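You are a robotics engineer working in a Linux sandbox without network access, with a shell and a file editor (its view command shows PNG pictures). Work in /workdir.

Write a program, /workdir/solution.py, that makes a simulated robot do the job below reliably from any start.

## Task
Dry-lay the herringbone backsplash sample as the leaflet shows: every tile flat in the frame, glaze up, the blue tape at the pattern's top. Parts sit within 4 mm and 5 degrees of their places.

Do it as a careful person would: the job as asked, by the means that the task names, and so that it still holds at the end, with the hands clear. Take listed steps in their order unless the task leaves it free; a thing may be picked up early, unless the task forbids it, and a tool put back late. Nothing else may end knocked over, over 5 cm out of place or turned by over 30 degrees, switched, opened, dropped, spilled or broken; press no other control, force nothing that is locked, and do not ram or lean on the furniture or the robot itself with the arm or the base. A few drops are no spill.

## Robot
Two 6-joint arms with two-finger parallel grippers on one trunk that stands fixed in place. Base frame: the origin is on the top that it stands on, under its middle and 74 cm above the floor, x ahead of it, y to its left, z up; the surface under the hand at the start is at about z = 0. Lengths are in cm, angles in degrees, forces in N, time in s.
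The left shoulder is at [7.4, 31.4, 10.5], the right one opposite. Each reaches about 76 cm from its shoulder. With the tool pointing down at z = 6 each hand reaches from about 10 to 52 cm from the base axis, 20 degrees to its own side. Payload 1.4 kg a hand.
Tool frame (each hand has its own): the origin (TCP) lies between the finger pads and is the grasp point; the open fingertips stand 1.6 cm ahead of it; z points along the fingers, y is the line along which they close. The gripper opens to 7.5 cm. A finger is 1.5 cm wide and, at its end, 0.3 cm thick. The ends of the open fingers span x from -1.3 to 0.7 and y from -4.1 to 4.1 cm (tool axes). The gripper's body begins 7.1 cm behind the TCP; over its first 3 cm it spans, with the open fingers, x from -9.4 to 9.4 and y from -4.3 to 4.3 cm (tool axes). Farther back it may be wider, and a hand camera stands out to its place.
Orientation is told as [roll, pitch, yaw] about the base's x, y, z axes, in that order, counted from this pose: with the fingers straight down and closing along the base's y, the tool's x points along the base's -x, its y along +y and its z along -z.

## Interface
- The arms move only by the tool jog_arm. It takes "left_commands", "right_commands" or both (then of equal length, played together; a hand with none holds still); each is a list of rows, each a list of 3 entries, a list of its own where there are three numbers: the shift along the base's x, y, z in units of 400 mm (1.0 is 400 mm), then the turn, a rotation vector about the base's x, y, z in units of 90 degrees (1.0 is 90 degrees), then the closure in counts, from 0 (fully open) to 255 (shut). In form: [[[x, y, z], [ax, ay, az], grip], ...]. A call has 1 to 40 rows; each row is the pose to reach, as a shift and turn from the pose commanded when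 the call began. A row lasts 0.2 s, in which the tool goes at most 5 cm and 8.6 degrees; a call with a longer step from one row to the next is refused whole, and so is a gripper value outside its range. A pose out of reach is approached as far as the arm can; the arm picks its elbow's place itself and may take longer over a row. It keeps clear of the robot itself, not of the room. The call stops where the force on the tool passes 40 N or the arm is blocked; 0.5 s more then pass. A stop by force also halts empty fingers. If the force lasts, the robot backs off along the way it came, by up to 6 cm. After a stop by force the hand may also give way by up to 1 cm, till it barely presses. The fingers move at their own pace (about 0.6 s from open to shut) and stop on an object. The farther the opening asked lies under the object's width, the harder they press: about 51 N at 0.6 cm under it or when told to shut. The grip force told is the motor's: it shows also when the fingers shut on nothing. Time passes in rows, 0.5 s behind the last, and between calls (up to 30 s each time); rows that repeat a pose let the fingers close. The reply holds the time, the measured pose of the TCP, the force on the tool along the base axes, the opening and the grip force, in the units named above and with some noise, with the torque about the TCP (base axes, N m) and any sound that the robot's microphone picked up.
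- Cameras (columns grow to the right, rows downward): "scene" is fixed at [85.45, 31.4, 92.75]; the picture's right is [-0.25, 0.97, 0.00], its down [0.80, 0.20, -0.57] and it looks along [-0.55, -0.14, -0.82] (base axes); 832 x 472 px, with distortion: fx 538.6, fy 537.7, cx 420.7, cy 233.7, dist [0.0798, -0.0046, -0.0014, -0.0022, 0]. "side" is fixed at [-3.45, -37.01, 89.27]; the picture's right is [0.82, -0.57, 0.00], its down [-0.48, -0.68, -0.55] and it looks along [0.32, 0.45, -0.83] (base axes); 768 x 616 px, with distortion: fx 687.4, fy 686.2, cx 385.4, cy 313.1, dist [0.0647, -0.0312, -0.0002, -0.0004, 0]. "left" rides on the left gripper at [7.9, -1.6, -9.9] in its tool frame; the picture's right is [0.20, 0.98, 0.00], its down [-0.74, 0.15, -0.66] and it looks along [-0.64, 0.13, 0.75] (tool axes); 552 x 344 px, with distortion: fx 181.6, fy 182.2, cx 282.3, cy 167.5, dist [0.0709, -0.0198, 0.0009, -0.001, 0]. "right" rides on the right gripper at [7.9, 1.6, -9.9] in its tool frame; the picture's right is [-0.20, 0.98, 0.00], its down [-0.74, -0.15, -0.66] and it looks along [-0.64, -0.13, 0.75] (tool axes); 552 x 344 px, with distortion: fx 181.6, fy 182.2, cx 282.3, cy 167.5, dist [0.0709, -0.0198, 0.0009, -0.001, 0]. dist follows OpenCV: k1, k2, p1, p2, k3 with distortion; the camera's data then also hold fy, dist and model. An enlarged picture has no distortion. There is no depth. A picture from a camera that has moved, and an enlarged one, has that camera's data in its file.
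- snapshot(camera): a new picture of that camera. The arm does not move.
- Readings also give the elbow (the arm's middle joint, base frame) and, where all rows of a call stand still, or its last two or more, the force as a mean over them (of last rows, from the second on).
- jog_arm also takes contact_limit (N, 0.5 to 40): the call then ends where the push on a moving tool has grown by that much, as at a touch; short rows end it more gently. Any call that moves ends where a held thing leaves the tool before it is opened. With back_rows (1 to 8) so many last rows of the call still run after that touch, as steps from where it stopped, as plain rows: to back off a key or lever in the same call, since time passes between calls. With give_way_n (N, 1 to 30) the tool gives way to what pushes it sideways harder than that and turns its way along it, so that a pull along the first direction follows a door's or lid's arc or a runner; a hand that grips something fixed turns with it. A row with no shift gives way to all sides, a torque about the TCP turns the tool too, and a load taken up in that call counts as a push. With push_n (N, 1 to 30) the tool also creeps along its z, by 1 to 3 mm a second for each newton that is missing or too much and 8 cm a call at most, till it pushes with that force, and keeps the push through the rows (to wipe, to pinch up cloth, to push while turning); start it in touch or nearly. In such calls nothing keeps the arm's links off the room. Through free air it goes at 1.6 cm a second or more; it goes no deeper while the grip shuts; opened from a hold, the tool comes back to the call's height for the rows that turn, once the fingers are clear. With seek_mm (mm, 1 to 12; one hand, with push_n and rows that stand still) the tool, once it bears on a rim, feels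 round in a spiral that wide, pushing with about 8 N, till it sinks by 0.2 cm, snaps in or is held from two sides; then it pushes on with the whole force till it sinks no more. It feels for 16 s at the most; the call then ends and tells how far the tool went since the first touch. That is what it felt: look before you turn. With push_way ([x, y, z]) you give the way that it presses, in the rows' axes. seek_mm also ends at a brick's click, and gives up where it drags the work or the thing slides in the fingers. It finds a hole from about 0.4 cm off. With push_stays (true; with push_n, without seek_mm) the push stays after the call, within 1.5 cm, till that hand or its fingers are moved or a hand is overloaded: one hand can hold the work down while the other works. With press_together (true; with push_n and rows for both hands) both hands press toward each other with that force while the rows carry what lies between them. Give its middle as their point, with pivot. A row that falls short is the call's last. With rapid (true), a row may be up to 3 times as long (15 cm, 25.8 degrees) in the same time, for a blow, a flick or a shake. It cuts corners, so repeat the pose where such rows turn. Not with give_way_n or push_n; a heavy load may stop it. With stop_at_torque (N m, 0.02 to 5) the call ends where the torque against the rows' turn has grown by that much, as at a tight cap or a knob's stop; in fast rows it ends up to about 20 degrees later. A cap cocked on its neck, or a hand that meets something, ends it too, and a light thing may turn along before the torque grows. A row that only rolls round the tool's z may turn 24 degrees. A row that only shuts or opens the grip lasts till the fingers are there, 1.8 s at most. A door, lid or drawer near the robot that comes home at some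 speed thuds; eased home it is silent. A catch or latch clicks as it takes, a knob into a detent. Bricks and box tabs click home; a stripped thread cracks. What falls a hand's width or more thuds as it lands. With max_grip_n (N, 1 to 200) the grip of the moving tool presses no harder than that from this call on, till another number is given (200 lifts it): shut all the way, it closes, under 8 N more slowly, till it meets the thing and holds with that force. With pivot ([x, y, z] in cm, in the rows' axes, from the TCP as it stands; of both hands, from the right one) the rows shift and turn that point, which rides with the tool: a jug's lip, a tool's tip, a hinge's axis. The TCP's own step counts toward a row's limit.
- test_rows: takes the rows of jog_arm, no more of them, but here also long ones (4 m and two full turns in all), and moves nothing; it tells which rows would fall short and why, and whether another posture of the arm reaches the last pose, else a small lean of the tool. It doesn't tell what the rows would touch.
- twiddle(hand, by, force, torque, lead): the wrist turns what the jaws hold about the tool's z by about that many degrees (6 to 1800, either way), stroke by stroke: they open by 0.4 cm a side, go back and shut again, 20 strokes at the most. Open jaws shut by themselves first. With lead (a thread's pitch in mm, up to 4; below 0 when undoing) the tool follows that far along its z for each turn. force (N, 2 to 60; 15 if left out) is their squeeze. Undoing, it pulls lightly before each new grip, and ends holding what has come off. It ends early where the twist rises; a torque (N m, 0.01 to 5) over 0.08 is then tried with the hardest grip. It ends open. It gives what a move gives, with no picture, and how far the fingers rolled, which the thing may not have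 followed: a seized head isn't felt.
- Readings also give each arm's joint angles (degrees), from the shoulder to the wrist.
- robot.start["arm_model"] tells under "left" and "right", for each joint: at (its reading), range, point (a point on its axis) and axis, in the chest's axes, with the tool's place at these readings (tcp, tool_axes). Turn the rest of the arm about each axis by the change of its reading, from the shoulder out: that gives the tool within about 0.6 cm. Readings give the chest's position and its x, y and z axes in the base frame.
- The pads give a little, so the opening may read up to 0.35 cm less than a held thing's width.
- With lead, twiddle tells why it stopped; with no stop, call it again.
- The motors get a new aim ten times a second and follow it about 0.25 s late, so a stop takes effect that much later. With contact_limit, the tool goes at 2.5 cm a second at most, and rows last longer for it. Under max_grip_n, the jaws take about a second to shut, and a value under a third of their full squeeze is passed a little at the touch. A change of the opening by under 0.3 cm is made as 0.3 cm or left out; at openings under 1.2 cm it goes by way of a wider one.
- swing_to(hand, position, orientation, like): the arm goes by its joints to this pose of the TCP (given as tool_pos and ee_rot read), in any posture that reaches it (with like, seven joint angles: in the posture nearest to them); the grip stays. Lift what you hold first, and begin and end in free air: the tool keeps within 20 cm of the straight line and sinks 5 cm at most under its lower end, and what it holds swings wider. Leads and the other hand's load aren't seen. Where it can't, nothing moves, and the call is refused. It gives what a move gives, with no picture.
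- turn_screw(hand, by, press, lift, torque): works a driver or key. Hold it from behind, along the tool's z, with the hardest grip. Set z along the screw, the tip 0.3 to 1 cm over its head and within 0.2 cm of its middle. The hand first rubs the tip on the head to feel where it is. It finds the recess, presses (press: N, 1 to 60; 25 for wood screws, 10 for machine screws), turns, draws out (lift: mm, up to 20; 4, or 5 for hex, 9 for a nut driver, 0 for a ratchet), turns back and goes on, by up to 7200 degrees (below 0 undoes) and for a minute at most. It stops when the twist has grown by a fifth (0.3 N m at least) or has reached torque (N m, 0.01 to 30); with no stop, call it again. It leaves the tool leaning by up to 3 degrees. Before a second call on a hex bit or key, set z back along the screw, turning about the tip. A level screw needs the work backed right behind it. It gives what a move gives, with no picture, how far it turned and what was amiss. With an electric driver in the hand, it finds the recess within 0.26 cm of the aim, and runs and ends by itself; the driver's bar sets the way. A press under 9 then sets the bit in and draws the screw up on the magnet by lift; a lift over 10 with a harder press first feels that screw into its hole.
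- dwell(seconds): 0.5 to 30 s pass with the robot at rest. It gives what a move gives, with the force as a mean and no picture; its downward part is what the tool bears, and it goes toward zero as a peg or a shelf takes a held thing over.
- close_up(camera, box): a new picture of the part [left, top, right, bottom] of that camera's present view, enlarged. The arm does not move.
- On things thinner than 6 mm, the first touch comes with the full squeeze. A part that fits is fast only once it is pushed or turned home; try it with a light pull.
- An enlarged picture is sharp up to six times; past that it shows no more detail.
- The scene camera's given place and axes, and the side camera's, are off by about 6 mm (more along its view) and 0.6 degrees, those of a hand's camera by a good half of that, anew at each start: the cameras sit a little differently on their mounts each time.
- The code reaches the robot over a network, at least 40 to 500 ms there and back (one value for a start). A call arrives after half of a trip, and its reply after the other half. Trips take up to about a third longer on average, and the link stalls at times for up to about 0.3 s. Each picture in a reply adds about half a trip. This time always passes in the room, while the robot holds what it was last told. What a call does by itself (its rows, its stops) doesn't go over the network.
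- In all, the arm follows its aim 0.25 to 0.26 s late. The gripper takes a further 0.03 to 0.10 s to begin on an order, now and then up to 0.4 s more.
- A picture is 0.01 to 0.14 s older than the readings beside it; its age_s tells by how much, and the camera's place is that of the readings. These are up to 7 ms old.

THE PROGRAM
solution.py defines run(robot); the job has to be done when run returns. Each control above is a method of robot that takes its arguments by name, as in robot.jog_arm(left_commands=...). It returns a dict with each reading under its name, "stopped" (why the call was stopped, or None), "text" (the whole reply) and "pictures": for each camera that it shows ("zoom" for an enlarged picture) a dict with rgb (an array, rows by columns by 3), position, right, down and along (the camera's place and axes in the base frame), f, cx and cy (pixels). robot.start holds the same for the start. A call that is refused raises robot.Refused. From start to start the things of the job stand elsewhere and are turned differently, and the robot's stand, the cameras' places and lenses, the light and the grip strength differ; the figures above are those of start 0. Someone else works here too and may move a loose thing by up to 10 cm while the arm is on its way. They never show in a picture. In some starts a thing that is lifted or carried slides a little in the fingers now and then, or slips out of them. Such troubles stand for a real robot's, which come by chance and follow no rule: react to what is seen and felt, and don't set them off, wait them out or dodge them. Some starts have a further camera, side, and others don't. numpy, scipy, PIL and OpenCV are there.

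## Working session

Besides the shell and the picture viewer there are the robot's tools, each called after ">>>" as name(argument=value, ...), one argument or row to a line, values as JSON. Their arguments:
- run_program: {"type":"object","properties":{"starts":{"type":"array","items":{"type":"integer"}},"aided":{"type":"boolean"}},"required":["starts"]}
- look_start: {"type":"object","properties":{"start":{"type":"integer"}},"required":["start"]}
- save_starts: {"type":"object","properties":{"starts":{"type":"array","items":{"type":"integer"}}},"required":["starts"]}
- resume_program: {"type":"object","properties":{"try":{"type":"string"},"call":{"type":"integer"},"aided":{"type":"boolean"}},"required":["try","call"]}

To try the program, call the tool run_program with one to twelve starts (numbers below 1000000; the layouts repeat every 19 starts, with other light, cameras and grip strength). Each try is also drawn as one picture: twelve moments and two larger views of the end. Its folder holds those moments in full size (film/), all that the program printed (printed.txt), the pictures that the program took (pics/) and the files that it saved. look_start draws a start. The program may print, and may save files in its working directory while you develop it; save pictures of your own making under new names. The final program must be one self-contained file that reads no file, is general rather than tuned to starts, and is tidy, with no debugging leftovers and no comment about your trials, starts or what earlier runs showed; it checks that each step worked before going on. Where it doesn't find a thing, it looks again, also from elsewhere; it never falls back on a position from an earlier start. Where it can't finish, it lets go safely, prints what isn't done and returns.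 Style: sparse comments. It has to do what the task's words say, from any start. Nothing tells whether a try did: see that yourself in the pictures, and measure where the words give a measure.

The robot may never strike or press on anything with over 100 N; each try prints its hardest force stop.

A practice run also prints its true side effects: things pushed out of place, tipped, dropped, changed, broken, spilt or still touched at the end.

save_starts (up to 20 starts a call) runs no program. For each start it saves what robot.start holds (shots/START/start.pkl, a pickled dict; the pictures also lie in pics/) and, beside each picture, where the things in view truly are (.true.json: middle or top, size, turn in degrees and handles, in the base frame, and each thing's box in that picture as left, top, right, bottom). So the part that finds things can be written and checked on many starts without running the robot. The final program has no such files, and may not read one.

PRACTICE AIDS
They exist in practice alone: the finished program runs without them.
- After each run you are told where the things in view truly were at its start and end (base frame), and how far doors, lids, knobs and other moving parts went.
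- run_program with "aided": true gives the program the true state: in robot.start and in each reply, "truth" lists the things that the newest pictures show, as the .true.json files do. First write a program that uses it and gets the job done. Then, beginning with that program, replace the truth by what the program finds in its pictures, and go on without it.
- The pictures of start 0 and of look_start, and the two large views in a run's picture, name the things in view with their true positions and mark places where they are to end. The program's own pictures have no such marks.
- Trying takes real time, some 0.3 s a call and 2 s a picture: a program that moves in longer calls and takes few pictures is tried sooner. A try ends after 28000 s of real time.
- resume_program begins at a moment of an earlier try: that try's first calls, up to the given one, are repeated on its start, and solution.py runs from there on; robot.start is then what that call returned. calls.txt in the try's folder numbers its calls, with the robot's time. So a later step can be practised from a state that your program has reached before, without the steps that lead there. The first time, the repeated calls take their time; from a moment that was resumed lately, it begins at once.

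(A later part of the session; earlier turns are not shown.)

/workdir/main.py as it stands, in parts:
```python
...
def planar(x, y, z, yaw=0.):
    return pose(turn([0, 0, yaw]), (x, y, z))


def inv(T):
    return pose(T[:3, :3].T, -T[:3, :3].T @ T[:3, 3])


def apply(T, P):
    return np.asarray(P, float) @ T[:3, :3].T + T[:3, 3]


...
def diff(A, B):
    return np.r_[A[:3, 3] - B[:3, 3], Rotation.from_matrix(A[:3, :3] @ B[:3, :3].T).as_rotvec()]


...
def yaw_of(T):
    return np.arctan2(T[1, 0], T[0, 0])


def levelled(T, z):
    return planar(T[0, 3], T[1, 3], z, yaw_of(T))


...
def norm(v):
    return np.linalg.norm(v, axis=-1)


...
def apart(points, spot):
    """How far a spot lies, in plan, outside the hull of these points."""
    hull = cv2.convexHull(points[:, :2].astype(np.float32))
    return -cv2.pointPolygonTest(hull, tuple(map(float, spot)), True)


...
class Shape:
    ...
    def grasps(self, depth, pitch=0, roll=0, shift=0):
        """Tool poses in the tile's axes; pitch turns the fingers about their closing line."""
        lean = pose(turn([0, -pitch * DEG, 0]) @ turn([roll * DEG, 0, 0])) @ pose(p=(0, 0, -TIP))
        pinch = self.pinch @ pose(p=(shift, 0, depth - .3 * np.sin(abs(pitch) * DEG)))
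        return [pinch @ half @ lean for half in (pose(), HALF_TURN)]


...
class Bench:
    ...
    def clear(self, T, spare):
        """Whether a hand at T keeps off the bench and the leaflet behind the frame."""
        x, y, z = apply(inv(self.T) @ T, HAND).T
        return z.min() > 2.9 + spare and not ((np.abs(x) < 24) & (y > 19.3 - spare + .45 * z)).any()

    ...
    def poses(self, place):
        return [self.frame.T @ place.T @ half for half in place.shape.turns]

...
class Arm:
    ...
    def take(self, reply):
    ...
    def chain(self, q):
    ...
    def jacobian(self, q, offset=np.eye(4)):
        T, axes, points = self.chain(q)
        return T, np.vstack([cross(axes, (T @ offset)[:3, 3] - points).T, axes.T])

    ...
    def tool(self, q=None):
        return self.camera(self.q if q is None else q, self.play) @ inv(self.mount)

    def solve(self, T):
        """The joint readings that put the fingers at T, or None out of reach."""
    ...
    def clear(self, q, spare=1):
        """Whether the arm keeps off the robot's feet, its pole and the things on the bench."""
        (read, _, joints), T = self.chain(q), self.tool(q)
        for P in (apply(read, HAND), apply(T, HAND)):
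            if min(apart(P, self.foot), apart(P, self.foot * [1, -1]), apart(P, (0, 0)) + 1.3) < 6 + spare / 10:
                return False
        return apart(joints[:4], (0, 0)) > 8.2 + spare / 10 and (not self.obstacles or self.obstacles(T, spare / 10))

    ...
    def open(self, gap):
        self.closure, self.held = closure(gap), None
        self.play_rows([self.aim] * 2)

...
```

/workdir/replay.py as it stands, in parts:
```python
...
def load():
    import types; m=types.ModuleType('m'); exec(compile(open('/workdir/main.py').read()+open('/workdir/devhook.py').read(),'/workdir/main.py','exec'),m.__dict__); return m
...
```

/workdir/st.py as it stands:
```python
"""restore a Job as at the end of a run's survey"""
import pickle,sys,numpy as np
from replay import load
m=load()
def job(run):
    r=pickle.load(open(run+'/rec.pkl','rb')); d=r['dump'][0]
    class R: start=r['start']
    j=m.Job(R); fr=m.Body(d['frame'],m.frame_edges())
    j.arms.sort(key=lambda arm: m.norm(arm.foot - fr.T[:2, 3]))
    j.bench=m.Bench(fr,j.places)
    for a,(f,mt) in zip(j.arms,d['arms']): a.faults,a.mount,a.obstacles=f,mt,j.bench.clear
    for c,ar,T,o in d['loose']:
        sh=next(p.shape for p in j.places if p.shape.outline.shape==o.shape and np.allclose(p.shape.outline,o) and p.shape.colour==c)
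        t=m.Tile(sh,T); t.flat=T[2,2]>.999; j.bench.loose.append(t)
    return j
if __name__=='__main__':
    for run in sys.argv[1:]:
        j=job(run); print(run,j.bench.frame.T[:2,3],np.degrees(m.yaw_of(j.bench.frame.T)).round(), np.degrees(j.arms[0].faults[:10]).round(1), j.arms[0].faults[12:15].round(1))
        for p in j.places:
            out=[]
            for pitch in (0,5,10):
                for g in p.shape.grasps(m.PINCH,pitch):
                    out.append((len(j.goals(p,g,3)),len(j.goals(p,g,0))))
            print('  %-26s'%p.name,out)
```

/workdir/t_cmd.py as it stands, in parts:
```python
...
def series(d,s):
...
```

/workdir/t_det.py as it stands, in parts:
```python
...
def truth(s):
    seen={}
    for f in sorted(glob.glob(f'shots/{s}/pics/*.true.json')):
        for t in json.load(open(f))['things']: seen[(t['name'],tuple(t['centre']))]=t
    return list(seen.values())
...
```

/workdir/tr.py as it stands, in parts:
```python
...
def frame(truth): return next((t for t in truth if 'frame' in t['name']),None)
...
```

```bash
cd /workdir && cat > t_true.py <<'EOF'
import st,pickle,numpy as np,sys
m=st.m
j=st.job('runs/019_start7'); arm=j.arms[0]
shift=np.array([34.5,14.5])-j.bench.frame.T[:2,3]
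def qtrue(x):
    arm.take(x); T=arm.tool(); T[:2,3]+=shift
    q=arm.q.copy()
    for _ in range(30):
        F,J=arm.jacobian(q); s=np.linalg.solve(J,m.diff(T,F)); q=q+s/max(1,np.abs(s).max()/.1)
    return np.degrees(q),m.diff(T,arm.read)*[1,1,1,57,57,57]
r=pickle.load(open('runs/021_start7/rec.pkl','rb'))
for n,k,x in r['calls']:
    if n=='jog_arm': print(x['left_joint angles'],*qtrue(x))
print()
r=pickle.load(open('runs/019_start7/rec.pkl','rb'))
for i,(n,k,x) in enumerate(r['calls']):
    if n=='jog_arm' and 'left_commands' in k and x['left_joint angles'][4]>82: print(i+1,x['left_joint angles'],*qtrue(x))
EOF
python t_true.py
```

```text
[-21.0, 41.5, 0.0, 54.8, 76.0, 88.8, -5.0] [-19.51  47.71  45.6   83.86  90.1   -4.29] [ 0.07 -0.86 -0.49 -0.43  4.92 -0.69]
[-21.1, 50.2, 0.0, 39.8, 75.8, 88.6, -5.0] [-19.58  63.19  16.66  90.96  90.13  -4.31] [ 0.08 -0.89 -0.77 -0.47  5.08 -0.5 ]
[-21.0, 50.3, 0.0, 39.6, 80.4, 88.6, -5.0] [-19.56  63.29  16.39  95.58  89.95  -4.37] [ 0.1  -0.85 -0.6  -0.45  5.   -0.61]
[-21.0, 56.4, 0.0, 29.1, 75.2, 88.5, -5.0] [-19.74  63.7   17.25  84.37  89.97  -4.45] [ 0.11 -0.9  -0.99 -0.51  5.18 -0.34]
[-20.9, 56.0, 0.0, 28.6, 76.3, 88.7, -5.0] [-19.68  62.99  17.34  85.19  90.1   -4.42] [ 0.09 -0.82 -0.97 -0.5   5.17 -0.26]
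[-21.0, 57.8, 0.0, 26.8, 75.9, 88.6, -5.0] [-19.78  64.55  15.9   84.45  89.91  -4.47] [ 0.11 -0.91 -1.01 -0.52  5.19 -0.34]
[-21.0, 50.1, 0.0, 42.7, 81.2, 88.6, -5.0] [-19.52  60.16  25.41  93.22  90.02  -4.26] [ 0.09 -0.82 -0.47 -0.44  4.94 -0.68]
[-21.2, 43.1, 0.0, 53.5, 82.9, 88.6, -5.1] [-19.59  49.27  44.19  90.73  89.79  -4.35] [ 0.13 -0.82 -0.24 -0.44  4.79 -0.89]
[-20.9, 60.3, 0.0, 19.0, 75.0, 88.4, -5.0] [-19.96  62.21  17.75  78.23  89.68  -4.51] [ 0.13 -0.78 -1.24 -0.57  5.27 -0.03]
[-21.0, 62.7, 0.0, 25.7, 70.5, 88.1, -5.0] [-19.9   69.75  13.91  79.57  89.43  -4.45] [ 0.06 -0.9  -1.11 -0.54  5.24 -0.23]

16 [45.2, 38.1, 0.0, 52.4, 83.2, 89.8, -4.6] [44.17 44.06 43.74 90.61 91.73 -6.26] [ 0.86  1.18 -0.42  4.77  1.91 -0.51]
26 [-25.1, -10.8, 0.0, 103.0, 85.9, 90.0, -0.5] [-22.29  -7.78 101.55  88.61  91.17   1.46] [ 0.05 -0.74 -0.14 -0.61  4.36 -0.85]
65 [-25.0, -8.9, 0.0, 101.0, 83.5, 88.7, 1.0] [-22.37  -5.75  99.34  86.38  90.08   2.89] [ 0.02 -0.73 -0.22 -0.6   4.42 -0.69]
182 [-24.8, -9.2, 0.0, 101.8, 83.3, 88.7, 0.9] [-22.28  -6.11 100.26  86.01  89.96   2.77] [ 0.   -0.7  -0.22 -0.59  4.41 -0.6 ]
245 [39.8, 29.5, 0.0, 63.7, 82.1, 88.0, -4.5] [38.81 34.48 57.22 88.18 89.85 -6.12] [ 0.72  1.09 -0.33  4.44  2.28 -0.55]
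246 [39.8, 29.5, 0.0, 63.6, 82.1, 88.0, -4.5] [38.8  34.38 57.38 88.03 89.84 -6.13] [ 0.71  1.09 -0.33  4.44  2.29 -0.56]
247 [39.8, 30.0, 0.0, 61.6, 83.6, 88.0, -4.5] [38.81 35.04 55.02 89.83 89.85 -6.12] [ 0.72  1.08 -0.32  4.44  2.28 -0.56]
248 [39.8, 30.0, 0.0, 61.6, 83.6, 88.0, -4.5] [38.81 35.08 54.94 89.86 89.85 -6.12] [ 0.72  1.08 -0.32  4.44  2.28 -0.56]
249 [39.8, 30.3, 0.0, 60.0, 83.9, 88.0, -4.5] [38.83 35.63 52.96 90.31 89.85 -6.09] [ 0.72  1.08 -0.36  4.46  2.29 -0.53]
250 [39.8, 30.4, 0.0, 60.0, 83.9, 88.0, -4.5] [38.83 35.65 52.92 90.33 89.85 -6.1 ] [ 0.72  1.07 -0.36  4.46  2.3  -0.53]
251 [39.8, 30.5, 0.0, 58.7, 83.8, 88.0, -4.5] [38.89 35.74 51.78 90.2  89.82 -6.13] [ 0.72  1.08 -0.4   4.48  2.3  -0.49]
252 [39.8, 30.4, 0.0, 58.7, 83.8, 88.0, -4.5] [38.88 35.69 51.8  90.13 89.81 -6.14] [ 0.72  1.07 -0.4   4.48  2.3  -0.49]
253 [39.7, 30.8, 0.0, 57.0, 83.7, 87.7, -4.6] [38.84 36.31 49.62 90.35 89.47 -6.17] [ 0.67  1.02 -0.45  4.49  2.33 -0.55]
254 [39.7, 30.8, 0.0, 57.0, 83.7, 87.6, -4.6] [38.83 36.18 49.82 90.18 89.46 -6.19] [ 0.66  1.01 -0.46  4.49  2.33 -0.56]
255 [39.5, 31.1, 0.0, 55.4, 83.6, 87.4, -4.7] [38.8  36.79 47.61 90.42 89.21 -6.19] [ 0.62  0.97 -0.51  4.51  2.35 -0.59]
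256 [39.5, 31.1, 0.0, 55.4, 83.6, 87.4, -4.7] [38.79 36.89 47.43 90.5  89.21 -6.19] [ 0.62  0.96 -0.51  4.51  2.35 -0.59]
257 [39.4, 31.7, 0.0, 53.3, 83.4, 87.3, -4.7] [38.68 37.67 44.9  90.59 89.11 -6.28] [ 0.62  0.95 -0.57  4.52  2.38 -0.55]
258 [39.4, 31.7, 0.0, 53.2, 83.4, 87.3, -4.7] [38.67 37.6  44.99 90.46 89.1  -6.29] [ 0.62  0.95 -0.57  4.52  2.38 -0.54]
259 [39.3, 31.7, 0.0, 52.2, 83.2, 87.3, -4.7] [38.63 37.89 43.44 90.54 89.07 -6.31] [ 0.61  0.95 -0.61  4.53  2.4  -0.51]
260 [39.3, 31.7, 0.0, 52.2, 83.1, 87.3, -4.7] [38.63 37.82 43.48 90.47 89.06 -6.31] [ 0.61  0.95 -0.61  4.53  2.4  -0.51]
261 [39.4, 32.1, 0.0, 50.2, 83.0, 87.3, -4.7] [38.64 38.42 41.25 90.52 89.   -6.26] [ 0.62  0.95 -0.67  4.55  2.42 -0.45]
262 [39.4, 32.1, 0.0, 50.2, 83.0, 87.3, -4.7] [38.64 38.51 41.09 90.6  89.   -6.25] [ 0.62  0.95 -0.67  4.55  2.42 -0.45]
263 [39.4, 32.4, 0.0, 48.5, 82.8, 87.3, -4.7] [38.67 39.07 38.83 90.71 89.03 -6.24] [ 0.64  0.96 -0.72  4.57  2.43 -0.36]
264 [39.4, 32.4, 0.0, 48.5, 82.8, 87.3, -4.7] [38.67 39.16 38.65 90.8  89.03 -6.24] [ 0.64  0.96 -0.72  4.57  2.43 -0.36]
265 [39.4, 32.9, 0.0, 46.5, 82.6, 87.3, -4.7] [38.68 39.83 36.3  90.8  89.02 -6.29] [ 0.64  0.95 -0.78  4.59  2.46 -0.3 ]
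266 [39.4, 32.9, 0.0, 46.5, 82.6, 87.3, -4.7] [38.68 39.92 36.08 90.93 89.02 -6.3 ] [ 0.64  0.95 -0.78  4.59  2.46 -0.31]
267 [39.4, 33.7, 0.0, 43.5, 82.4, 87.3, -4.7] [38.7  41.65 31.2  91.61 88.94 -6.28] [ 0.66  0.94 -0.87  4.61  2.49 -0.22]
268 [39.4, 33.7, 0.0, 43.4, 82.4, 87.3, -4.7] [38.7  41.74 31.03 91.69 88.94 -6.28] [ 0.66  0.94 -0.87  4.61  2.49 -0.22]
269 [39.4, 34.3, 0.0, 41.4, 82.4, 87.3, -4.7] [38.69 42.89 27.89 92.31 88.89 -6.27] [ 0.65  0.91 -0.92  4.62  2.51 -0.21]
270 [39.4, 34.3, 0.0, 41.4, 82.4, 87.3, -4.7] [38.69 43.05 27.56 92.47 88.89 -6.26] [ 0.65  0.91 -0.92  4.62  2.51 -0.2 ]
286 [-32.1, -5.2, 0.0, 102.6, 86.4, 88.2, -6.3] [-29.05  -2.24 100.94  89.32  89.06  -4.16] [ 0.17 -0.95  0.02 -1.23  4.19 -1.01]
287 [-25.4, -8.5, 0.0, 101.0, 83.8, 88.3, 0.2] [-22.82  -5.43  99.36  86.63  89.58   2.14] [ 0.01 -0.72 -0.21 -0.64  4.4  -0.61]
```

```bash
cd /workdir
cat > t_true2.py <<'EOF'
import st,pickle,numpy as np,sys,glob,t_cmd
m=st.m
for d in sorted(glob.glob('runs/01[89]*'))+['runs/016_start5','runs/016_start1']:
    try: j=st.job(d)
    except Exception as e: print(d,e); continue
    for arm in j.arms:
        S=t_cmd.series(d,arm.side); rows=[]
        for i,e,dq,q,odd in S:
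            q=np.radians(q); read,J=arm.jacobian(q); err=m.diff(arm.tool(q),read)
            t=np.degrees(q+np.linalg.solve(J,err*[0,0,0,1,1,1]))
            rows.append((i,np.degrees(q[2]),np.degrees(q[3]),t[2],t[3],m.norm(e[:3]),m.norm(e[3:])))
        R=np.array(rows)
        print(d[5:],arm.side,'min true elbow',R[R[:,3].argmin()].round(1),'max true j4',R[R[:,4].argmax()].round(1))
EOF
python t_true2.py
```

```text
018_start0 left min true elbow [556.   30.5  78.6  13.7  89.5   0.2   0.7] max true j4 [119.   34.8  83.7  20.   93.9   0.    0.6]
018_start0 right min true elbow [265.   42.6  82.   31.   90.9   0.1   0.4] max true j4 [41.  53.3 84.4 44.4 91.8  0.1  0.5]
018_start13 right min true elbow [109.   17.6  84.4 -44.8 118.4   0.3   0.6] max true j4 [109.   17.6  84.4 -44.8 118.4   0.3   0.6]
018_start13 left min true elbow [1242.    22.1   77.8   29.9   73.3    0.6    0.3] max true j4 [2174.   103.1   86.1  103.8   85.1    0.4    0.6]
018_start2 left min true elbow [1408.    26.4   83.6   27.    83.2    0.7    1. ] max true j4 [3613.   102.5   85.9  102.6   85.5    0.8    1.4]
018_start2 right min true elbow [5106.    49.3   77.4   43.1   82.4    0.4    0.5] max true j4 [3695.    50.    86.6   45.2   90.4    0.2    0.5]
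019_start0 left min true elbow [111.   16.5  83.  -87.2 138.5   1.4   2.7] max true j4 [111.   16.5  83.  -87.2 138.5   1.4   2.7]
019_start0 right min true elbow [200.   43.8  81.4  32.5  90.3   0.2   0.4] max true j4 [41.  53.8 83.9 44.9 91.3  0.2  0.5]
019_start13 right min true elbow [106.   17.7  83.9 -42.7 116.9   0.1   0.4] max true j4 [106.   17.7  83.9 -42.7 116.9   0.1   0.4]
019_start13 left min true elbow [511.   24.7  78.3  29.7  75.2   0.1   0.2] max true j4 [488.  104.1  86.  104.9  85.    0.2   0.2]
019_start2 left min true elbow [299.   26.9  84.5  27.   84.2   0.1   0.2] max true j4 [303.   28.7  86.2  29.   85.8   0.1   0.2]
019_start2 right min true elbow [41.  54.6 84.6 50.6 88.   0.1  0.3] max true j4 [41.  54.6 84.6 50.6 88.   0.1  0.3]
019_start3 left min true elbow [108.   18.7  84.  -23.5 107.2   0.9   1.7] max true j4 [108.   18.7  84.  -23.5 107.2   0.9   1.7]
019_start3 right min true elbow [316.   32.5  81.7  22.4  88.2   0.1   0.2] max true j4 [316.   32.5  81.7  22.4  88.2   0.1   0.2]
019_start7 left min true elbow [111.   26.6  74.9 -14.8 100.5   2.7   6.2] max true j4 [283.   28.1  80.1  -7.8 102.6   3.6   0.8]
019_start7 right min true elbow [183.   32.2  78.6   7.5  95.    1.1   2.8] max true j4 [183.   32.2  78.6   7.5  95.    1.1   2.8]
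019_start9 right min true elbow [64.  42.  83.4 30.5 91.6  0.2  0.3] max true j4 [64.  42.  83.4 30.5 91.6  0.2  0.3]
019_start9 left min true elbow [16.  54.8 82.6 55.7 81.8  0.1  0.1] max true j4 [1142.   102.3   86.   102.8   85.2    0.1    0.3]
016_start5 left min true elbow [101.   10.9  82.9  10.1  83.3   0.2   0.3] max true j4 [136.  102.9  86.  103.2  85.6   2.1   0.3]
016_start5 right min true elbow [87.  28.9 85.1 22.3 89.2  0.1  0.3] max true j4 [87.  28.9 85.1 22.3 89.2  0.1  0.3]
016_start1 left min true elbow [87.  33.5 82.7 10.2 97.5  0.1  0.4] max true j4 [87.  33.5 82.7 10.2 97.5  0.1  0.4]
016_start1 right min true elbow [41.  54.5 84.7 58.7 81.2  0.1  0.3] max true j4 [110.  103.6  86.  105.   84.2   0.1   0.1]
```

```bash
cd /workdir && sed -n 42,60p runs/019_start7/log.txt | cut -c1-200 | grep -v KEYS; cat > t_afl.py <<'EOF'
import st,pickle,numpy as np,sys,glob,re
m=st.m
for d in sorted(glob.glob('runs/019*')):
    j=st.job(d); r=pickle.load(open(d+'/rec.pkl','rb')); out=[]
    for l in open(d+'/log.txt'):
        w=l.split()
        if len(w)>4 and w[1]=='settle':
            i=int(w[0]); n,k,x=r['calls'][i-2]
            if n!='jog_arm': continue
            s='left' if 'left_commands' in k else 'right'; arm=next(a for a in j.arms if a.side==s); arm.take(x)
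            if np.degrees(arm.q[2])<42:
                read,J=arm.jacobian(arm.q); tilt=np.degrees(m.diff(arm.tool(),read)[3:]@J[3:,3])
                out.append('  %d %s elbow %.0f j4 %.0f tilt %.1f share %s flat %s afloat %s'%(i,s,*np.degrees(arm.q[2:4]),tilt,w[2],w[3],w[4]))
    print(d); print('\n'.join(out[:14]))
EOF
python t_afl.py
```

```text
109 PICK teal top left corner left [47.55 47.26  1.91] True
111 TROUBLE the arm didn't get there
113 PICK teal top left corner left [47.55 47.26  1.91] True
115 recognise [((0.99), 13, (2.12)), ((0.78), 11, (3.2))]
115 settle 0.98 False 0.35 [48.28 47.55  2.11] [-0.02 -0.01] [ 0.73  0.3   0.2   0.29 -1.03 -0.29]
117 settle 0.77 True 0.3 [48.18 47.55  1.94] [-0. -0.] [-0.11 -0.   -0.16 -0.27  1.02  0.28]
123 grip left 3.48 3.57 51.8 short -0.35
124 held 1.0 tip [-0.63  0.03  0.86] rpy [  -0.15   -0.23 -179.82]
125 stage [38.52 51.26  1.9 ] 60.0
127 TROUBLE the arm didn't get there
128 stage [32.52 51.27  1.9 ] 100.0
130 held 1.0 tip [-0.34 -0.02  1.1 ] rpy [  -0.22    1.83 -179.91]
132 held 1.0 tip [-0.35 -0.02  1.11] rpy [  -0.24    1.9  -179.89]
132 staged -0.08 0.01
runs/019_start0
  112 left elbow 17 j4 83 tilt 2.8 share 1.0 flat False afloat 0.32
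  114 left elbow 32 j4 84 tilt 2.7 share 1.0 flat False afloat -0.14
  133 left elbow 31 j4 83 tilt 2.8 share 1.0 flat True afloat 0.14
  221 left elbow 40 j4 85 tilt 3.1 share 1.0 flat True afloat 0.21
  314 left elbow 38 j4 82 tilt 2.6 share 1.0 flat True afloat 0.17
runs/019_start13
  65 right elbow 40 j4 85 tilt 1.9 share 1.0 flat True afloat 0.09
  107 right elbow 18 j4 84 tilt 2.3 share 1.0 flat False afloat -0.43
  109 right elbow 30 j4 80 tilt 2.4 share 1.0 flat False afloat -0.4
  160 right elbow 34 j4 85 tilt 1.9 share 1.0 flat True afloat 0.24
  162 right elbow 38 j4 80 tilt 1.9 share 1.0 flat True afloat 0.17
  356 right elbow 37 j4 81 tilt 2.1 share 1.0 flat True afloat 0.15
  358 right elbow 40 j4 82 tilt 2.1 share 0.5 flat True afloat 0.16
  372 right elbow 31 j4 79 tilt 2.1 share 1.0 flat True afloat 0.16
  374 right elbow 33 j4 81 tilt 2.0 share 1.0 flat True afloat 0.18
  490 left elbow 33 j4 70 tilt -0.5 share 0.96 flat False afloat 1.05
  492 left elbow 34 j4 78 tilt -0.6 share 0.99 flat False afloat 0.91
  571 left elbow 31 j4 71 tilt -0.5 share 0.98 flat False afloat 0.7
  573 left elbow 26 j4 80 tilt -0.6 share 0.98 flat False afloat 0.67
  593 left elbow 30 j4 74 tilt -0.6 share 0.98 flat False afloat 0.48
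runs/019_start2
  300 left elbow 27 j4 84 tilt 0.1 share 1.0 flat True afloat 0.13
  302 left elbow 38 j4 81 tilt 0.1 share 0.96 flat True afloat 0.1
  324 left elbow 37 j4 84 tilt 0.1 share 1.0 flat True afloat 0.06
  326 left elbow 39 j4 82 tilt 0.1 share 1.0 flat True afloat 0.06
  490 left elbow 29 j4 81 tilt 0.0 share 1.0 flat False afloat 0.04
  492 left elbow 32 j4 84 tilt -0.0 share 1.0 flat False afloat 0.02
  511 left elbow 36 j4 86 tilt -0.1 share 1.0 flat True afloat 0.04
runs/019_start3
  109 left elbow 19 j4 84 tilt 2.0 share 1.0 flat True afloat 0.11
  111 left elbow 40 j4 78 tilt 2.0 share 1.0 flat True afloat -0.05
  302 right elbow 34 j4 82 tilt 1.4 share 1.0 flat True afloat 0.22
  304 right elbow 40 j4 79 tilt 1.4 share 1.0 flat True afloat 0.17
  348 left elbow 38 j4 77 tilt 2.2 share 1.0 flat True afloat 0.01
  350 left elbow 30 j4 80 tilt 2.3 share 1.0 flat True afloat 0.02
  440 left elbow 35 j4 86 tilt 2.3 share 1.0 flat True afloat -0.12
  442 left elbow 34 j4 86 tilt 2.3 share 1.0 flat True afloat -0.1
runs/019_start7
  115 left elbow 30 j4 77 tilt 5.0 share 0.98 flat False afloat 0.35
  117 left elbow 29 j4 77 tilt 5.0 share 0.77 flat True afloat 0.3
  184 right elbow 32 j4 79 tilt 4.5 share 1.0 flat False afloat 0.42
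runs/019_start9
  65 right elbow 42 j4 83 tilt 3.3 share 1.0 flat True afloat 0.08
```

```bash
cd /workdir && cat > t_l3.py <<'EOF'
import st,numpy as np,sys
m=st.m
j=st.job(sys.argv[1]); arm=j.arms[0]
for k in map(int,sys.argv[2:]):
  p=j.places[k]; print(p.name,p.shape.shifts,j.bench.poses(p)[0][:2,3])
  for shift in p.shape.shifts:
    for pitch in (-10,-5,0,5,10):
        for h,g in enumerate(p.shape.grasps(m.PINCH,pitch,0,shift)):
            T=j.bench.poses(p)[0]@g; q=arm.solve(T)
            if q is None: print(shift,pitch,h,None); continue
            read,_,joints=arm.chain(q)
            print(shift,pitch,h,np.degrees(q).round(),'foot',[round(m.apart(m.apply(X,m.HAND),arm.foot),1) for X in (read,arm.tool(q))],'pole',round(m.apart(joints[:4],(0,0)),1),j.bench.clear(T,.3))
EOF
python t_l3.py runs/019_start0 10 12; grep -h -o "tile sample frame[^;]*" -r runs/0*/calls.txt | head -0; python - <<'EOF'
import sys; sys.path.insert(0,'/workdir')
from t_det import truth
for s in range(19):
    f=[t for t in truth(s) if t['name']=='tile sample frame'][0]; print(s,f['centre'][:2],f['yaw'],end=' | ')
EOF
```

```text
teal lower left [0, 2, 4] [21.04 26.45]
0 -10 0 [ -9. -41. 150.  63.  82. 126.] foot [4.6, 3.9] pole 28.6 True
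0 -10 1 [ 22.  -4. 128.  62.  93. -23.] foot [8.0, 6.9] pole 30.0 True
0 -5 0 [ -3. -37. 148.  64.  86. 131.] foot [5.2, 4.4] pole 29.6 True
0 -5 1 [ 21.  -9. 131.  60.  91. -25.] foot [7.3, 6.3] pole 30.2 True
0 0 0 [  2. -33. 145.  66.  90. 137.] foot [6.3, 5.5] pole 30.2 True
0 0 1 [ 19. -14. 134.  57.  89. -27.] foot [6.8, 5.7] pole 30.3 True
0 5 0 [  7. -28. 142.  68.  93. 141.] foot [7.2, 6.0] pole 30.5 True
0 5 1 [ 17. -19. 137.  55.  87. -29.] foot [6.4, 5.3] pole 30.5 True
0 10 0 [ 10. -23. 139.  70.  95. 145.] foot [7.9, 6.7] pole 30.6 True
0 10 1 [ 14. -24. 140.  53.  84. -31.] foot [6.2, 5.1] pole 30.6 True
2 -10 0 [ -1. -37. 149.  59.  83. 133.] foot [5.3, 4.5] pole 29.8 True
2 -10 1 [ 24.   0. 124.  62.  93. -21.] foot [9.5, 8.5] pole 29.8 True
2 -5 0 [  3. -33. 146.  61.  87. 138.] foot [6.4, 5.6] pole 30.3 True
2 -5 1 [ 23.  -4. 128.  59.  91. -23.] foot [8.8, 7.7] pole 30.0 True
2 0 0 [  8. -28. 143.  63.  90. 142.] foot [7.8, 7.0] pole 30.5 True
2 0 1 [ 21.  -9. 131.  57.  89. -24.] foot [8.2, 7.0] pole 30.1 True
2 5 0 [ 11. -24. 140.  66.  92. 146.] foot [8.9, 7.6] pole 30.6 True
2 5 1 [ 19. -15. 134.  54.  87. -26.] foot [7.6, 6.4] pole 30.3 True
2 10 0 [ 14. -19. 136.  69.  95. 149.] foot [9.6, 8.4] pole 30.5 True
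2 10 1 [ 17. -20. 137.  51.  85. -28.] foot [7.2, 6.0] pole 30.4 True
4 -10 0 [  5. -33. 147.  56.  83. 140.] foot [6.6, 5.8] pole 30.4 True
4 -10 1 [ 26.   4. 120.  63.  92. -20.] foot [11.2, 10.2] pole 29.6 True
4 -5 0 [  9. -29. 144.  58.  87. 143.] foot [8.0, 7.1] pole 30.6 True
4 -5 1 [ 24.  -0. 124.  59.  91. -21.] foot [10.4, 9.4] pole 29.8 True
4 0 0 [ 12. -24. 141.  61.  90. 146.] foot [9.5, 8.7] pole 30.6 True
4 0 1 [ 23.  -5. 127.  56.  89. -22.] foot [9.7, 8.6] pole 29.9 True
4 5 0 [ 15. -19. 137.  64.  92. 149.] foot [10.6, 9.4] pole 30.5 True
4 5 1 [ 22. -10. 131.  53.  87. -24.] foot [9.1, 7.9] pole 30.1 True
4 10 0 [ 17. -14. 133.  68.  94. 152.] foot [11.4, 10.2] pole 30.4 True
4 10 1 [ 20. -15. 134.  50.  85. -25.] foot [8.6, 7.3] pole 30.3 True
teal bottom triangle [0] [16.95 24.85]
0 -10 0 [ 46. -17. 139.  63.  96. -44.] foot [7.8, 6.8] pole 25.2 True
0 -10 1 [-10. -33. 147.  65.  80.  79.] foot [6.7, 5.5] pole 28.4 True
0 -5 0 [ 42. -21. 140.  62.  92. -48.] foot [7.7, 6.5] pole 26.3 True
0 -5 1 [ -3. -34. 147.  66.  85.  86.] foot [6.7, 5.5] pole 29.6 True
0 0 0 [ 38. -25. 141.  62.  89. -53.] foot [7.5, 6.3] pole 27.4 True
0 0 1 [  4. -34. 146.  67.  90.  94.] foot [6.7, 5.6] pole 30.4 True
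0 5 0 [ 33. -29. 142.  62.  85. -58.] foot [7.4, 6.1] pole 28.5 True
0 5 1 [ 12. -33. 145.  68.  95. 101.] foot [6.9, 5.7] pole 30.6 True
0 10 0 [ 27. -32. 143.  62.  80. -63.] foot [7.2, 6.0] pole 29.4 True
0 10 1 [ 19. -31. 143.  70.  99. 108.] foot [7.0, 5.9] pole 30.3 True
0 [29.5, 19.5] -90.0 | 1 [34.5, 14.5] -90.0 | 2 [29.5, 14.5] -90.0 | 3 [34.5, 14.5] -90.0 | 4 [33.5, -25.3] -89.0 | 5 [34.5, 14.5] -90.0 | 6 [34.5, -25.5] -90.0 | 7 [34.5, 14.5] -90.0 | 8 [31.9, 15.8] -91.0 | 9 [34.5, -25.5] -90.0 | 10 [29.5, 19.5] -90.0 | 11 [34.5, 14.5] -90.0 | 12 [34.5, -25.5] -90.0 | 13 [34.5, -25.5] -90.0 | 14 [34.5, 14.5] -90.0 | 15 [34.5, 14.5] -90.0 | 16 [34.5, 14.5] -90.0 | 17 [33.4, 15.2] -90.0 | 18 [34.5, -25.5] -90.0 | 
```

```bash
cd /workdir && head -24 runs/019_start9/log.txt | cut -c1-220; cat ev_survey.py; ls runs | tr '\n' ' '
```

```text
6 fingers left [-0.5  -0.34 -0.2   0.   -0.   -0.  ] 0.95
31 fingers right [ 0.3   0.17 -0.75  0.   -0.    0.  ] 0.83
50 spots 10 [4, 8, 3, 4, 8, 7, 2, 2, 2, 3]
50 frame [ 61.06 -26.04] 340 459
50 frame [ 35.12 -25.87] 1295 2235
63 spots 13 [4, 4, 8, 3, 3, 3, 4, 8, 5, 7, 4, 3, 2]
63 survey 13 [0.71, 1.0, 1.0, 1.0, 1.0, 1.0, 1.0, 1.0, 1.0, 1.0, 1.0, 1.0, 1.0, 1.0] afloat 0.72
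63 survey 13 [0.71, 1.0, 1.0, 1.0, 1.0, 1.0, 1.0, 1.0, 1.0, 1.0, 1.0, 1.0, 1.0, 1.0] afloat 0.26
63 PICK teal top right corner right [ 37.78 -59.46   1.9 ] True
65 recognise [((1.07), 22, (1.9)), ((0.82), 23, (1.9))]
65 settle 1.0 True 0.08 [ 37.66 -59.57   1.9 ] [ 0. -0.] [-0.11 -0.11  0.    0.01  0.01  0.22]
67 settle 1.0 True 0.07 [ 37.7  -59.5    1.91] [ 0. -0.] [0.04 0.07 0.01 0.   0.01 0.06]
71 grip right 4.72 4.8 52.1 short -0.01
72 held 1.0 tip [ 0.15 -0.    0.4 ] rpy [ 0.11  0.15 -0.21]
75 held 1.0 tip [ 0.12 -0.    0.43] rpy [ 0.08 -0.06 -0.16]
75 locate 0.56 0.56 118 [ 0.05  0.18  0.09  0.1  -0.2   0.26]
75 steer [-0.09  0.32  2.24  0.34 -0.12  0.14] 0.34 slid 0.05 F -0.2
75 shift [-0.04  0.   -0.    0.    0.   -0.  ]
79 held 1.0 tip [ 0.12 -0.    0.43] rpy [ 0.09 -0.06 -0.16]
79 locate 0.58 0.58 126 [ 0.07  0.18  0.13  0.07 -0.26  0.44]
79 steer [ 0.03  0.06  1.45 -0.18 -0.05  0.11] 0.08 slid 0.0 F 0.3
81 held 1.0 tip [ 0.13 -0.    0.42] rpy [ 0.1   0.28 -0.18]
81 locate 0.58 0.58 120 [ 0.09  0.12  0.17  0.02 -0.35  0.3 ]
81 steer [ 0.09 -0.08  0.74 -0.26 -0.58 -0.02] 0.12 slid 0.02 F 10.1
import sys,numpy as np
from replay import *
from t_det import truth,kind
AREA={'pent':21.8,'TL':12.7,'wtri':11.1,'R1':23.1,'L1':47.1,'W1':59.1,'W2':71.0,'W4':35.1,'L3':45.8,'stri':11.1}
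def report(m,d,s):
    tr=truth(s%19); f=[t for t in tr if t['name']=='tile sample frame'][0]
    G=m.planar(*f['centre'][:2],0,np.radians(f['yaw']))@m.inv(m.levelled(d['frame'],0))
    out=[]; left=[t for t in tr if kind(t)]
    for col,area,T,P in d['loose']:
        T=G@T; t=min(left,key=lambda t:m.norm(T[:2,3]-t['centre'][:2])); Y=m.planar(0,0,0,np.radians(t['yaw']))
        q=m.apply(m.inv(Y)@T,np.r_[P,P-[0,0,1]]); c=m.apply(Y,(q.max(0)+q.min(0))/2); e=c-t['centre']; tilt=np.degrees(np.arccos(min(1,T[2,2])))
        if abs(AREA[kind(t)]-area)>.15 or np.abs(e).max()>.13 or abs(tilt-t['tilt'])>1.5: out.append(f"{kind(t)}{'' if abs(AREA[kind(t)]-area)<.15 else ' WRONG'+str(area)} {t['centre']} e{e} tilt {tilt:.0f}/{t['tilt']}")
    print('  ',len(d['loose']),'gauge',G[:2,3],*out,sep=' | ')
if __name__=='__main__':
  for r in sys.argv[1:]:
    m=load(); m.Job.finish=lambda s:None
    if hasattr(m.Job,'work'): m.Job.work=lambda s:None
    try: m.run(Replay(r))
    except End: pass
    print(r,*m._LOG,sep='\n   ')
    if m._DUMP: report(m,m._DUMP[0],int(r.split('start')[1]))
002_start8 003_start8 004_start1 004_start6 004_start8 005_start8 006_start1 006_start10 006_start6 007_start8 008_start0 008_start2 008_start4 009_start0 009_start13 009_start2 009_start5 010_start8 011_start8 012_start10 012_start8 013_start8 014_start10 014_start8 015_start0 015_start2 015_start5 016_start1 016_start13 016_start5 017_start4 017_start8 018_start0 018_start13 018_start2 019_start0 019_start13 019_start2 019_start3 019_start7 019_start9 020_start7 021_start7 
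```

```bash
cd /workdir && cat > t_gauge.py <<'EOF'
import st,numpy as np,glob
from t_det import truth
m=st.m
for d in sorted(glob.glob('runs/019*')+glob.glob('runs/017*')+glob.glob('runs/016*')):
    j=st.job(d); s=int(d.split('start')[1]); f=[t for t in truth(s%19) if t['name']=='tile sample frame'][0]
    G=m.planar(*f['centre'][:2],0,np.radians(f['yaw']))@m.inv(m.levelled(j.bench.frame.T,0))
    out=[]
    for arm in sorted(j.arms,key=lambda a:a.side):
        for q in (np.radians([0,25,73,82,90,0]),np.radians([0,10,105,65,90,0])):
            out.append(m.diff(G@arm.tool(q),arm.chain(q)[0])[:3])
        out.append(arm.faults[12:15].round(1))
    print(d[5:],'gauge',(f['centre'][:2]-j.bench.frame.T[:2,3]).round(1),np.degrees(m.yaw_of(G)).round(1),*out)
EOF
python t_gauge.py
```

```text
016_start1 gauge [ 0.5 -0.8] -0.6 [ 0.1   0.03 -0.08] [ 0.05  0.07 -0.05] [ 0.7 -0.1 -0.2] [ 0.07 -0.02 -0.09] [ 0.1  -0.02 -0.1 ] [-0.7  0.1  0.2]
016_start13 gauge [0.5 0. ] 0.1 [ 0.11  0.03 -0.06] [ 0.01 -0.02 -0.06] [-0.3  0.2 -0.2] [ 0.03 -0.01 -0.05] [ 0.04  0.05 -0.04] [ 0.4 -0.1 -0.8]
016_start5 gauge [ 0.3 -0.3] -0.2 [ 0.04 -0.01 -0.1 ] [ 0.    0.02 -0.1 ] [-0.2  0.2 -0.2] [ 0.07  0.02 -0.13] [ 0.06  0.09 -0.13] [ 0.1 -0.2 -0. ]
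017_start4 gauge [-0.2 -0.6] -0.7 [-0.16  0.08  0.  ] [-0.18  0.02 -0.  ] [ 1.5  0.2 -0.1] [-0.    0.16 -0.13] [-0.02  0.11 -0.14] [-1.8 -0.2 -0.2]
017_start8 gauge [0.  0.2] 0.6 [ 0.    0.01 -0.1 ] [-0.   -0.09 -0.08] [-0.5  0.4  0.1] [ 0.02  0.1  -0.07] [ 0.05  0.11 -0.08] [ 0.3 -0.4 -0.5]
019_start0 gauge [1.4 0. ] 0.3 [ 0.01 -0.05 -0.1 ] [-0.02 -0.04 -0.09] [-0.3  0.1 -0.3] [ 0.11 -0.06 -0.04] [ 0.13 -0.12 -0.04] [ 0.2 -0.1 -0.7]
019_start13 gauge [ 0.6 -0. ] 0.0 [ 0.08 -0.02  0.08] [ 0.02 -0.05  0.04] [-0.4  0.2 -0.3] [ 0.04  0.   -0.05] [ 0.04  0.05 -0.05] [ 0.4 -0.1 -0.9]
019_start2 gauge [ 0.4 -0.1] -0.0 [ 0.13  0.05 -0.09] [ 0.1   0.19 -0.04] [-0.7 -0.2  0.5] [ 0.08 -0.07 -0.1 ] [ 0.08 -0.12 -0.1 ] [ 0.6  0.2 -0. ]
019_start3 gauge [ 0.9 -0. ] -0.0 [ 0.05 -0.09 -0.09] [ 0.03 -0.07 -0.06] [-0.1  0.  -0.4] [ 0.06  0.02 -0.13] [ 0.04  0.04 -0.16] [-0.  -0.  -0.3]
019_start7 gauge [ 2.  -0.3] 0.1 [ 0.06  0.02 -0.1 ] [-0.04  0.04 -0.05] [-0.  -0.1 -0.1] [ 0.06 -0.01 -0.06] [ 0.09 -0.03 -0.08] [-0.   0.1 -0.9]
019_start9 gauge [-0.6  0.3] 0.2 [-1.49 -0.05 -0.04] [-1.49 -0.06 -0.06] [-0.7  0.1 -0.1] [-1.63 -0.05 -0.09] [-1.68  0.03 -0.12] [ 0.6 -0.1 -0.3]
```

```bash
cd /workdir && python - <<'EOF'
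import glob,numpy as np
for d in sorted(glob.glob('runs/019*')+glob.glob('runs/018*')+glob.glob('runs/017*')):
    L=[l.split() for l in open(d+'/log.txt')]
    a=np.array([(float(w[2]),int(w[4]),int(w[0])) for w,n in zip(L,L[1:]) if len(w)>4 and w[1]=='locate' and len(n)>1 and n[1] in('steer','final')])
    if len(a): print(d,len(a),np.percentile(a[:,0],[0,5,25,50]).round(2),a[np.argsort(a[:,0])[:3]].tolist())
EOF
```

```text
runs/018_start0 55 [0.83 0.96 0.98 0.99] [[0.83, 255.0, 171.0], [0.95, 264.0, 362.0], [0.95, 258.0, 364.0]]
runs/018_start13 60 [0.57 0.69 0.88 0.97] [[0.57, 127.0, 671.0], [0.58, 119.0, 673.0], [0.67, 117.0, 664.0]]
runs/018_start2 630 [0.54 0.74 0.85 0.89] [[0.54, 484.0, 2981.0], [0.54, 425.0, 5143.0], [0.63, 434.0, 5149.0]]
runs/019_start0 44 [0.82 0.93 0.97 0.99] [[0.82, 269.0, 187.0], [0.89, 270.0, 430.0], [0.93, 270.0, 432.0]]
runs/019_start13 59 [0.79 0.83 0.92 0.97] [[0.79, 113.0, 308.0], [0.82, 107.0, 313.0], [0.83, 114.0, 101.0]]
runs/019_start2 57 [0.92 0.97 0.98 1.  ] [[0.92, 294.0, 388.0], [0.93, 268.0, 395.0], [0.97, 457.0, 429.0]]
runs/019_start3 53 [0.91 0.95 0.98 0.99] [[0.91, 276.0, 401.0], [0.94, 279.0, 405.0], [0.94, 290.0, 408.0]]
runs/019_start7 16 [0.74 0.9  0.98 0.99] [[0.74, 262.0, 168.0], [0.95, 191.0, 171.0], [0.95, 191.0, 176.0]]
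runs/019_start9 36 [0.55 0.56 0.58 0.58] [[0.55, 117.0, 137.0], [0.56, 118.0, 75.0], [0.56, 124.0, 212.0]]
```

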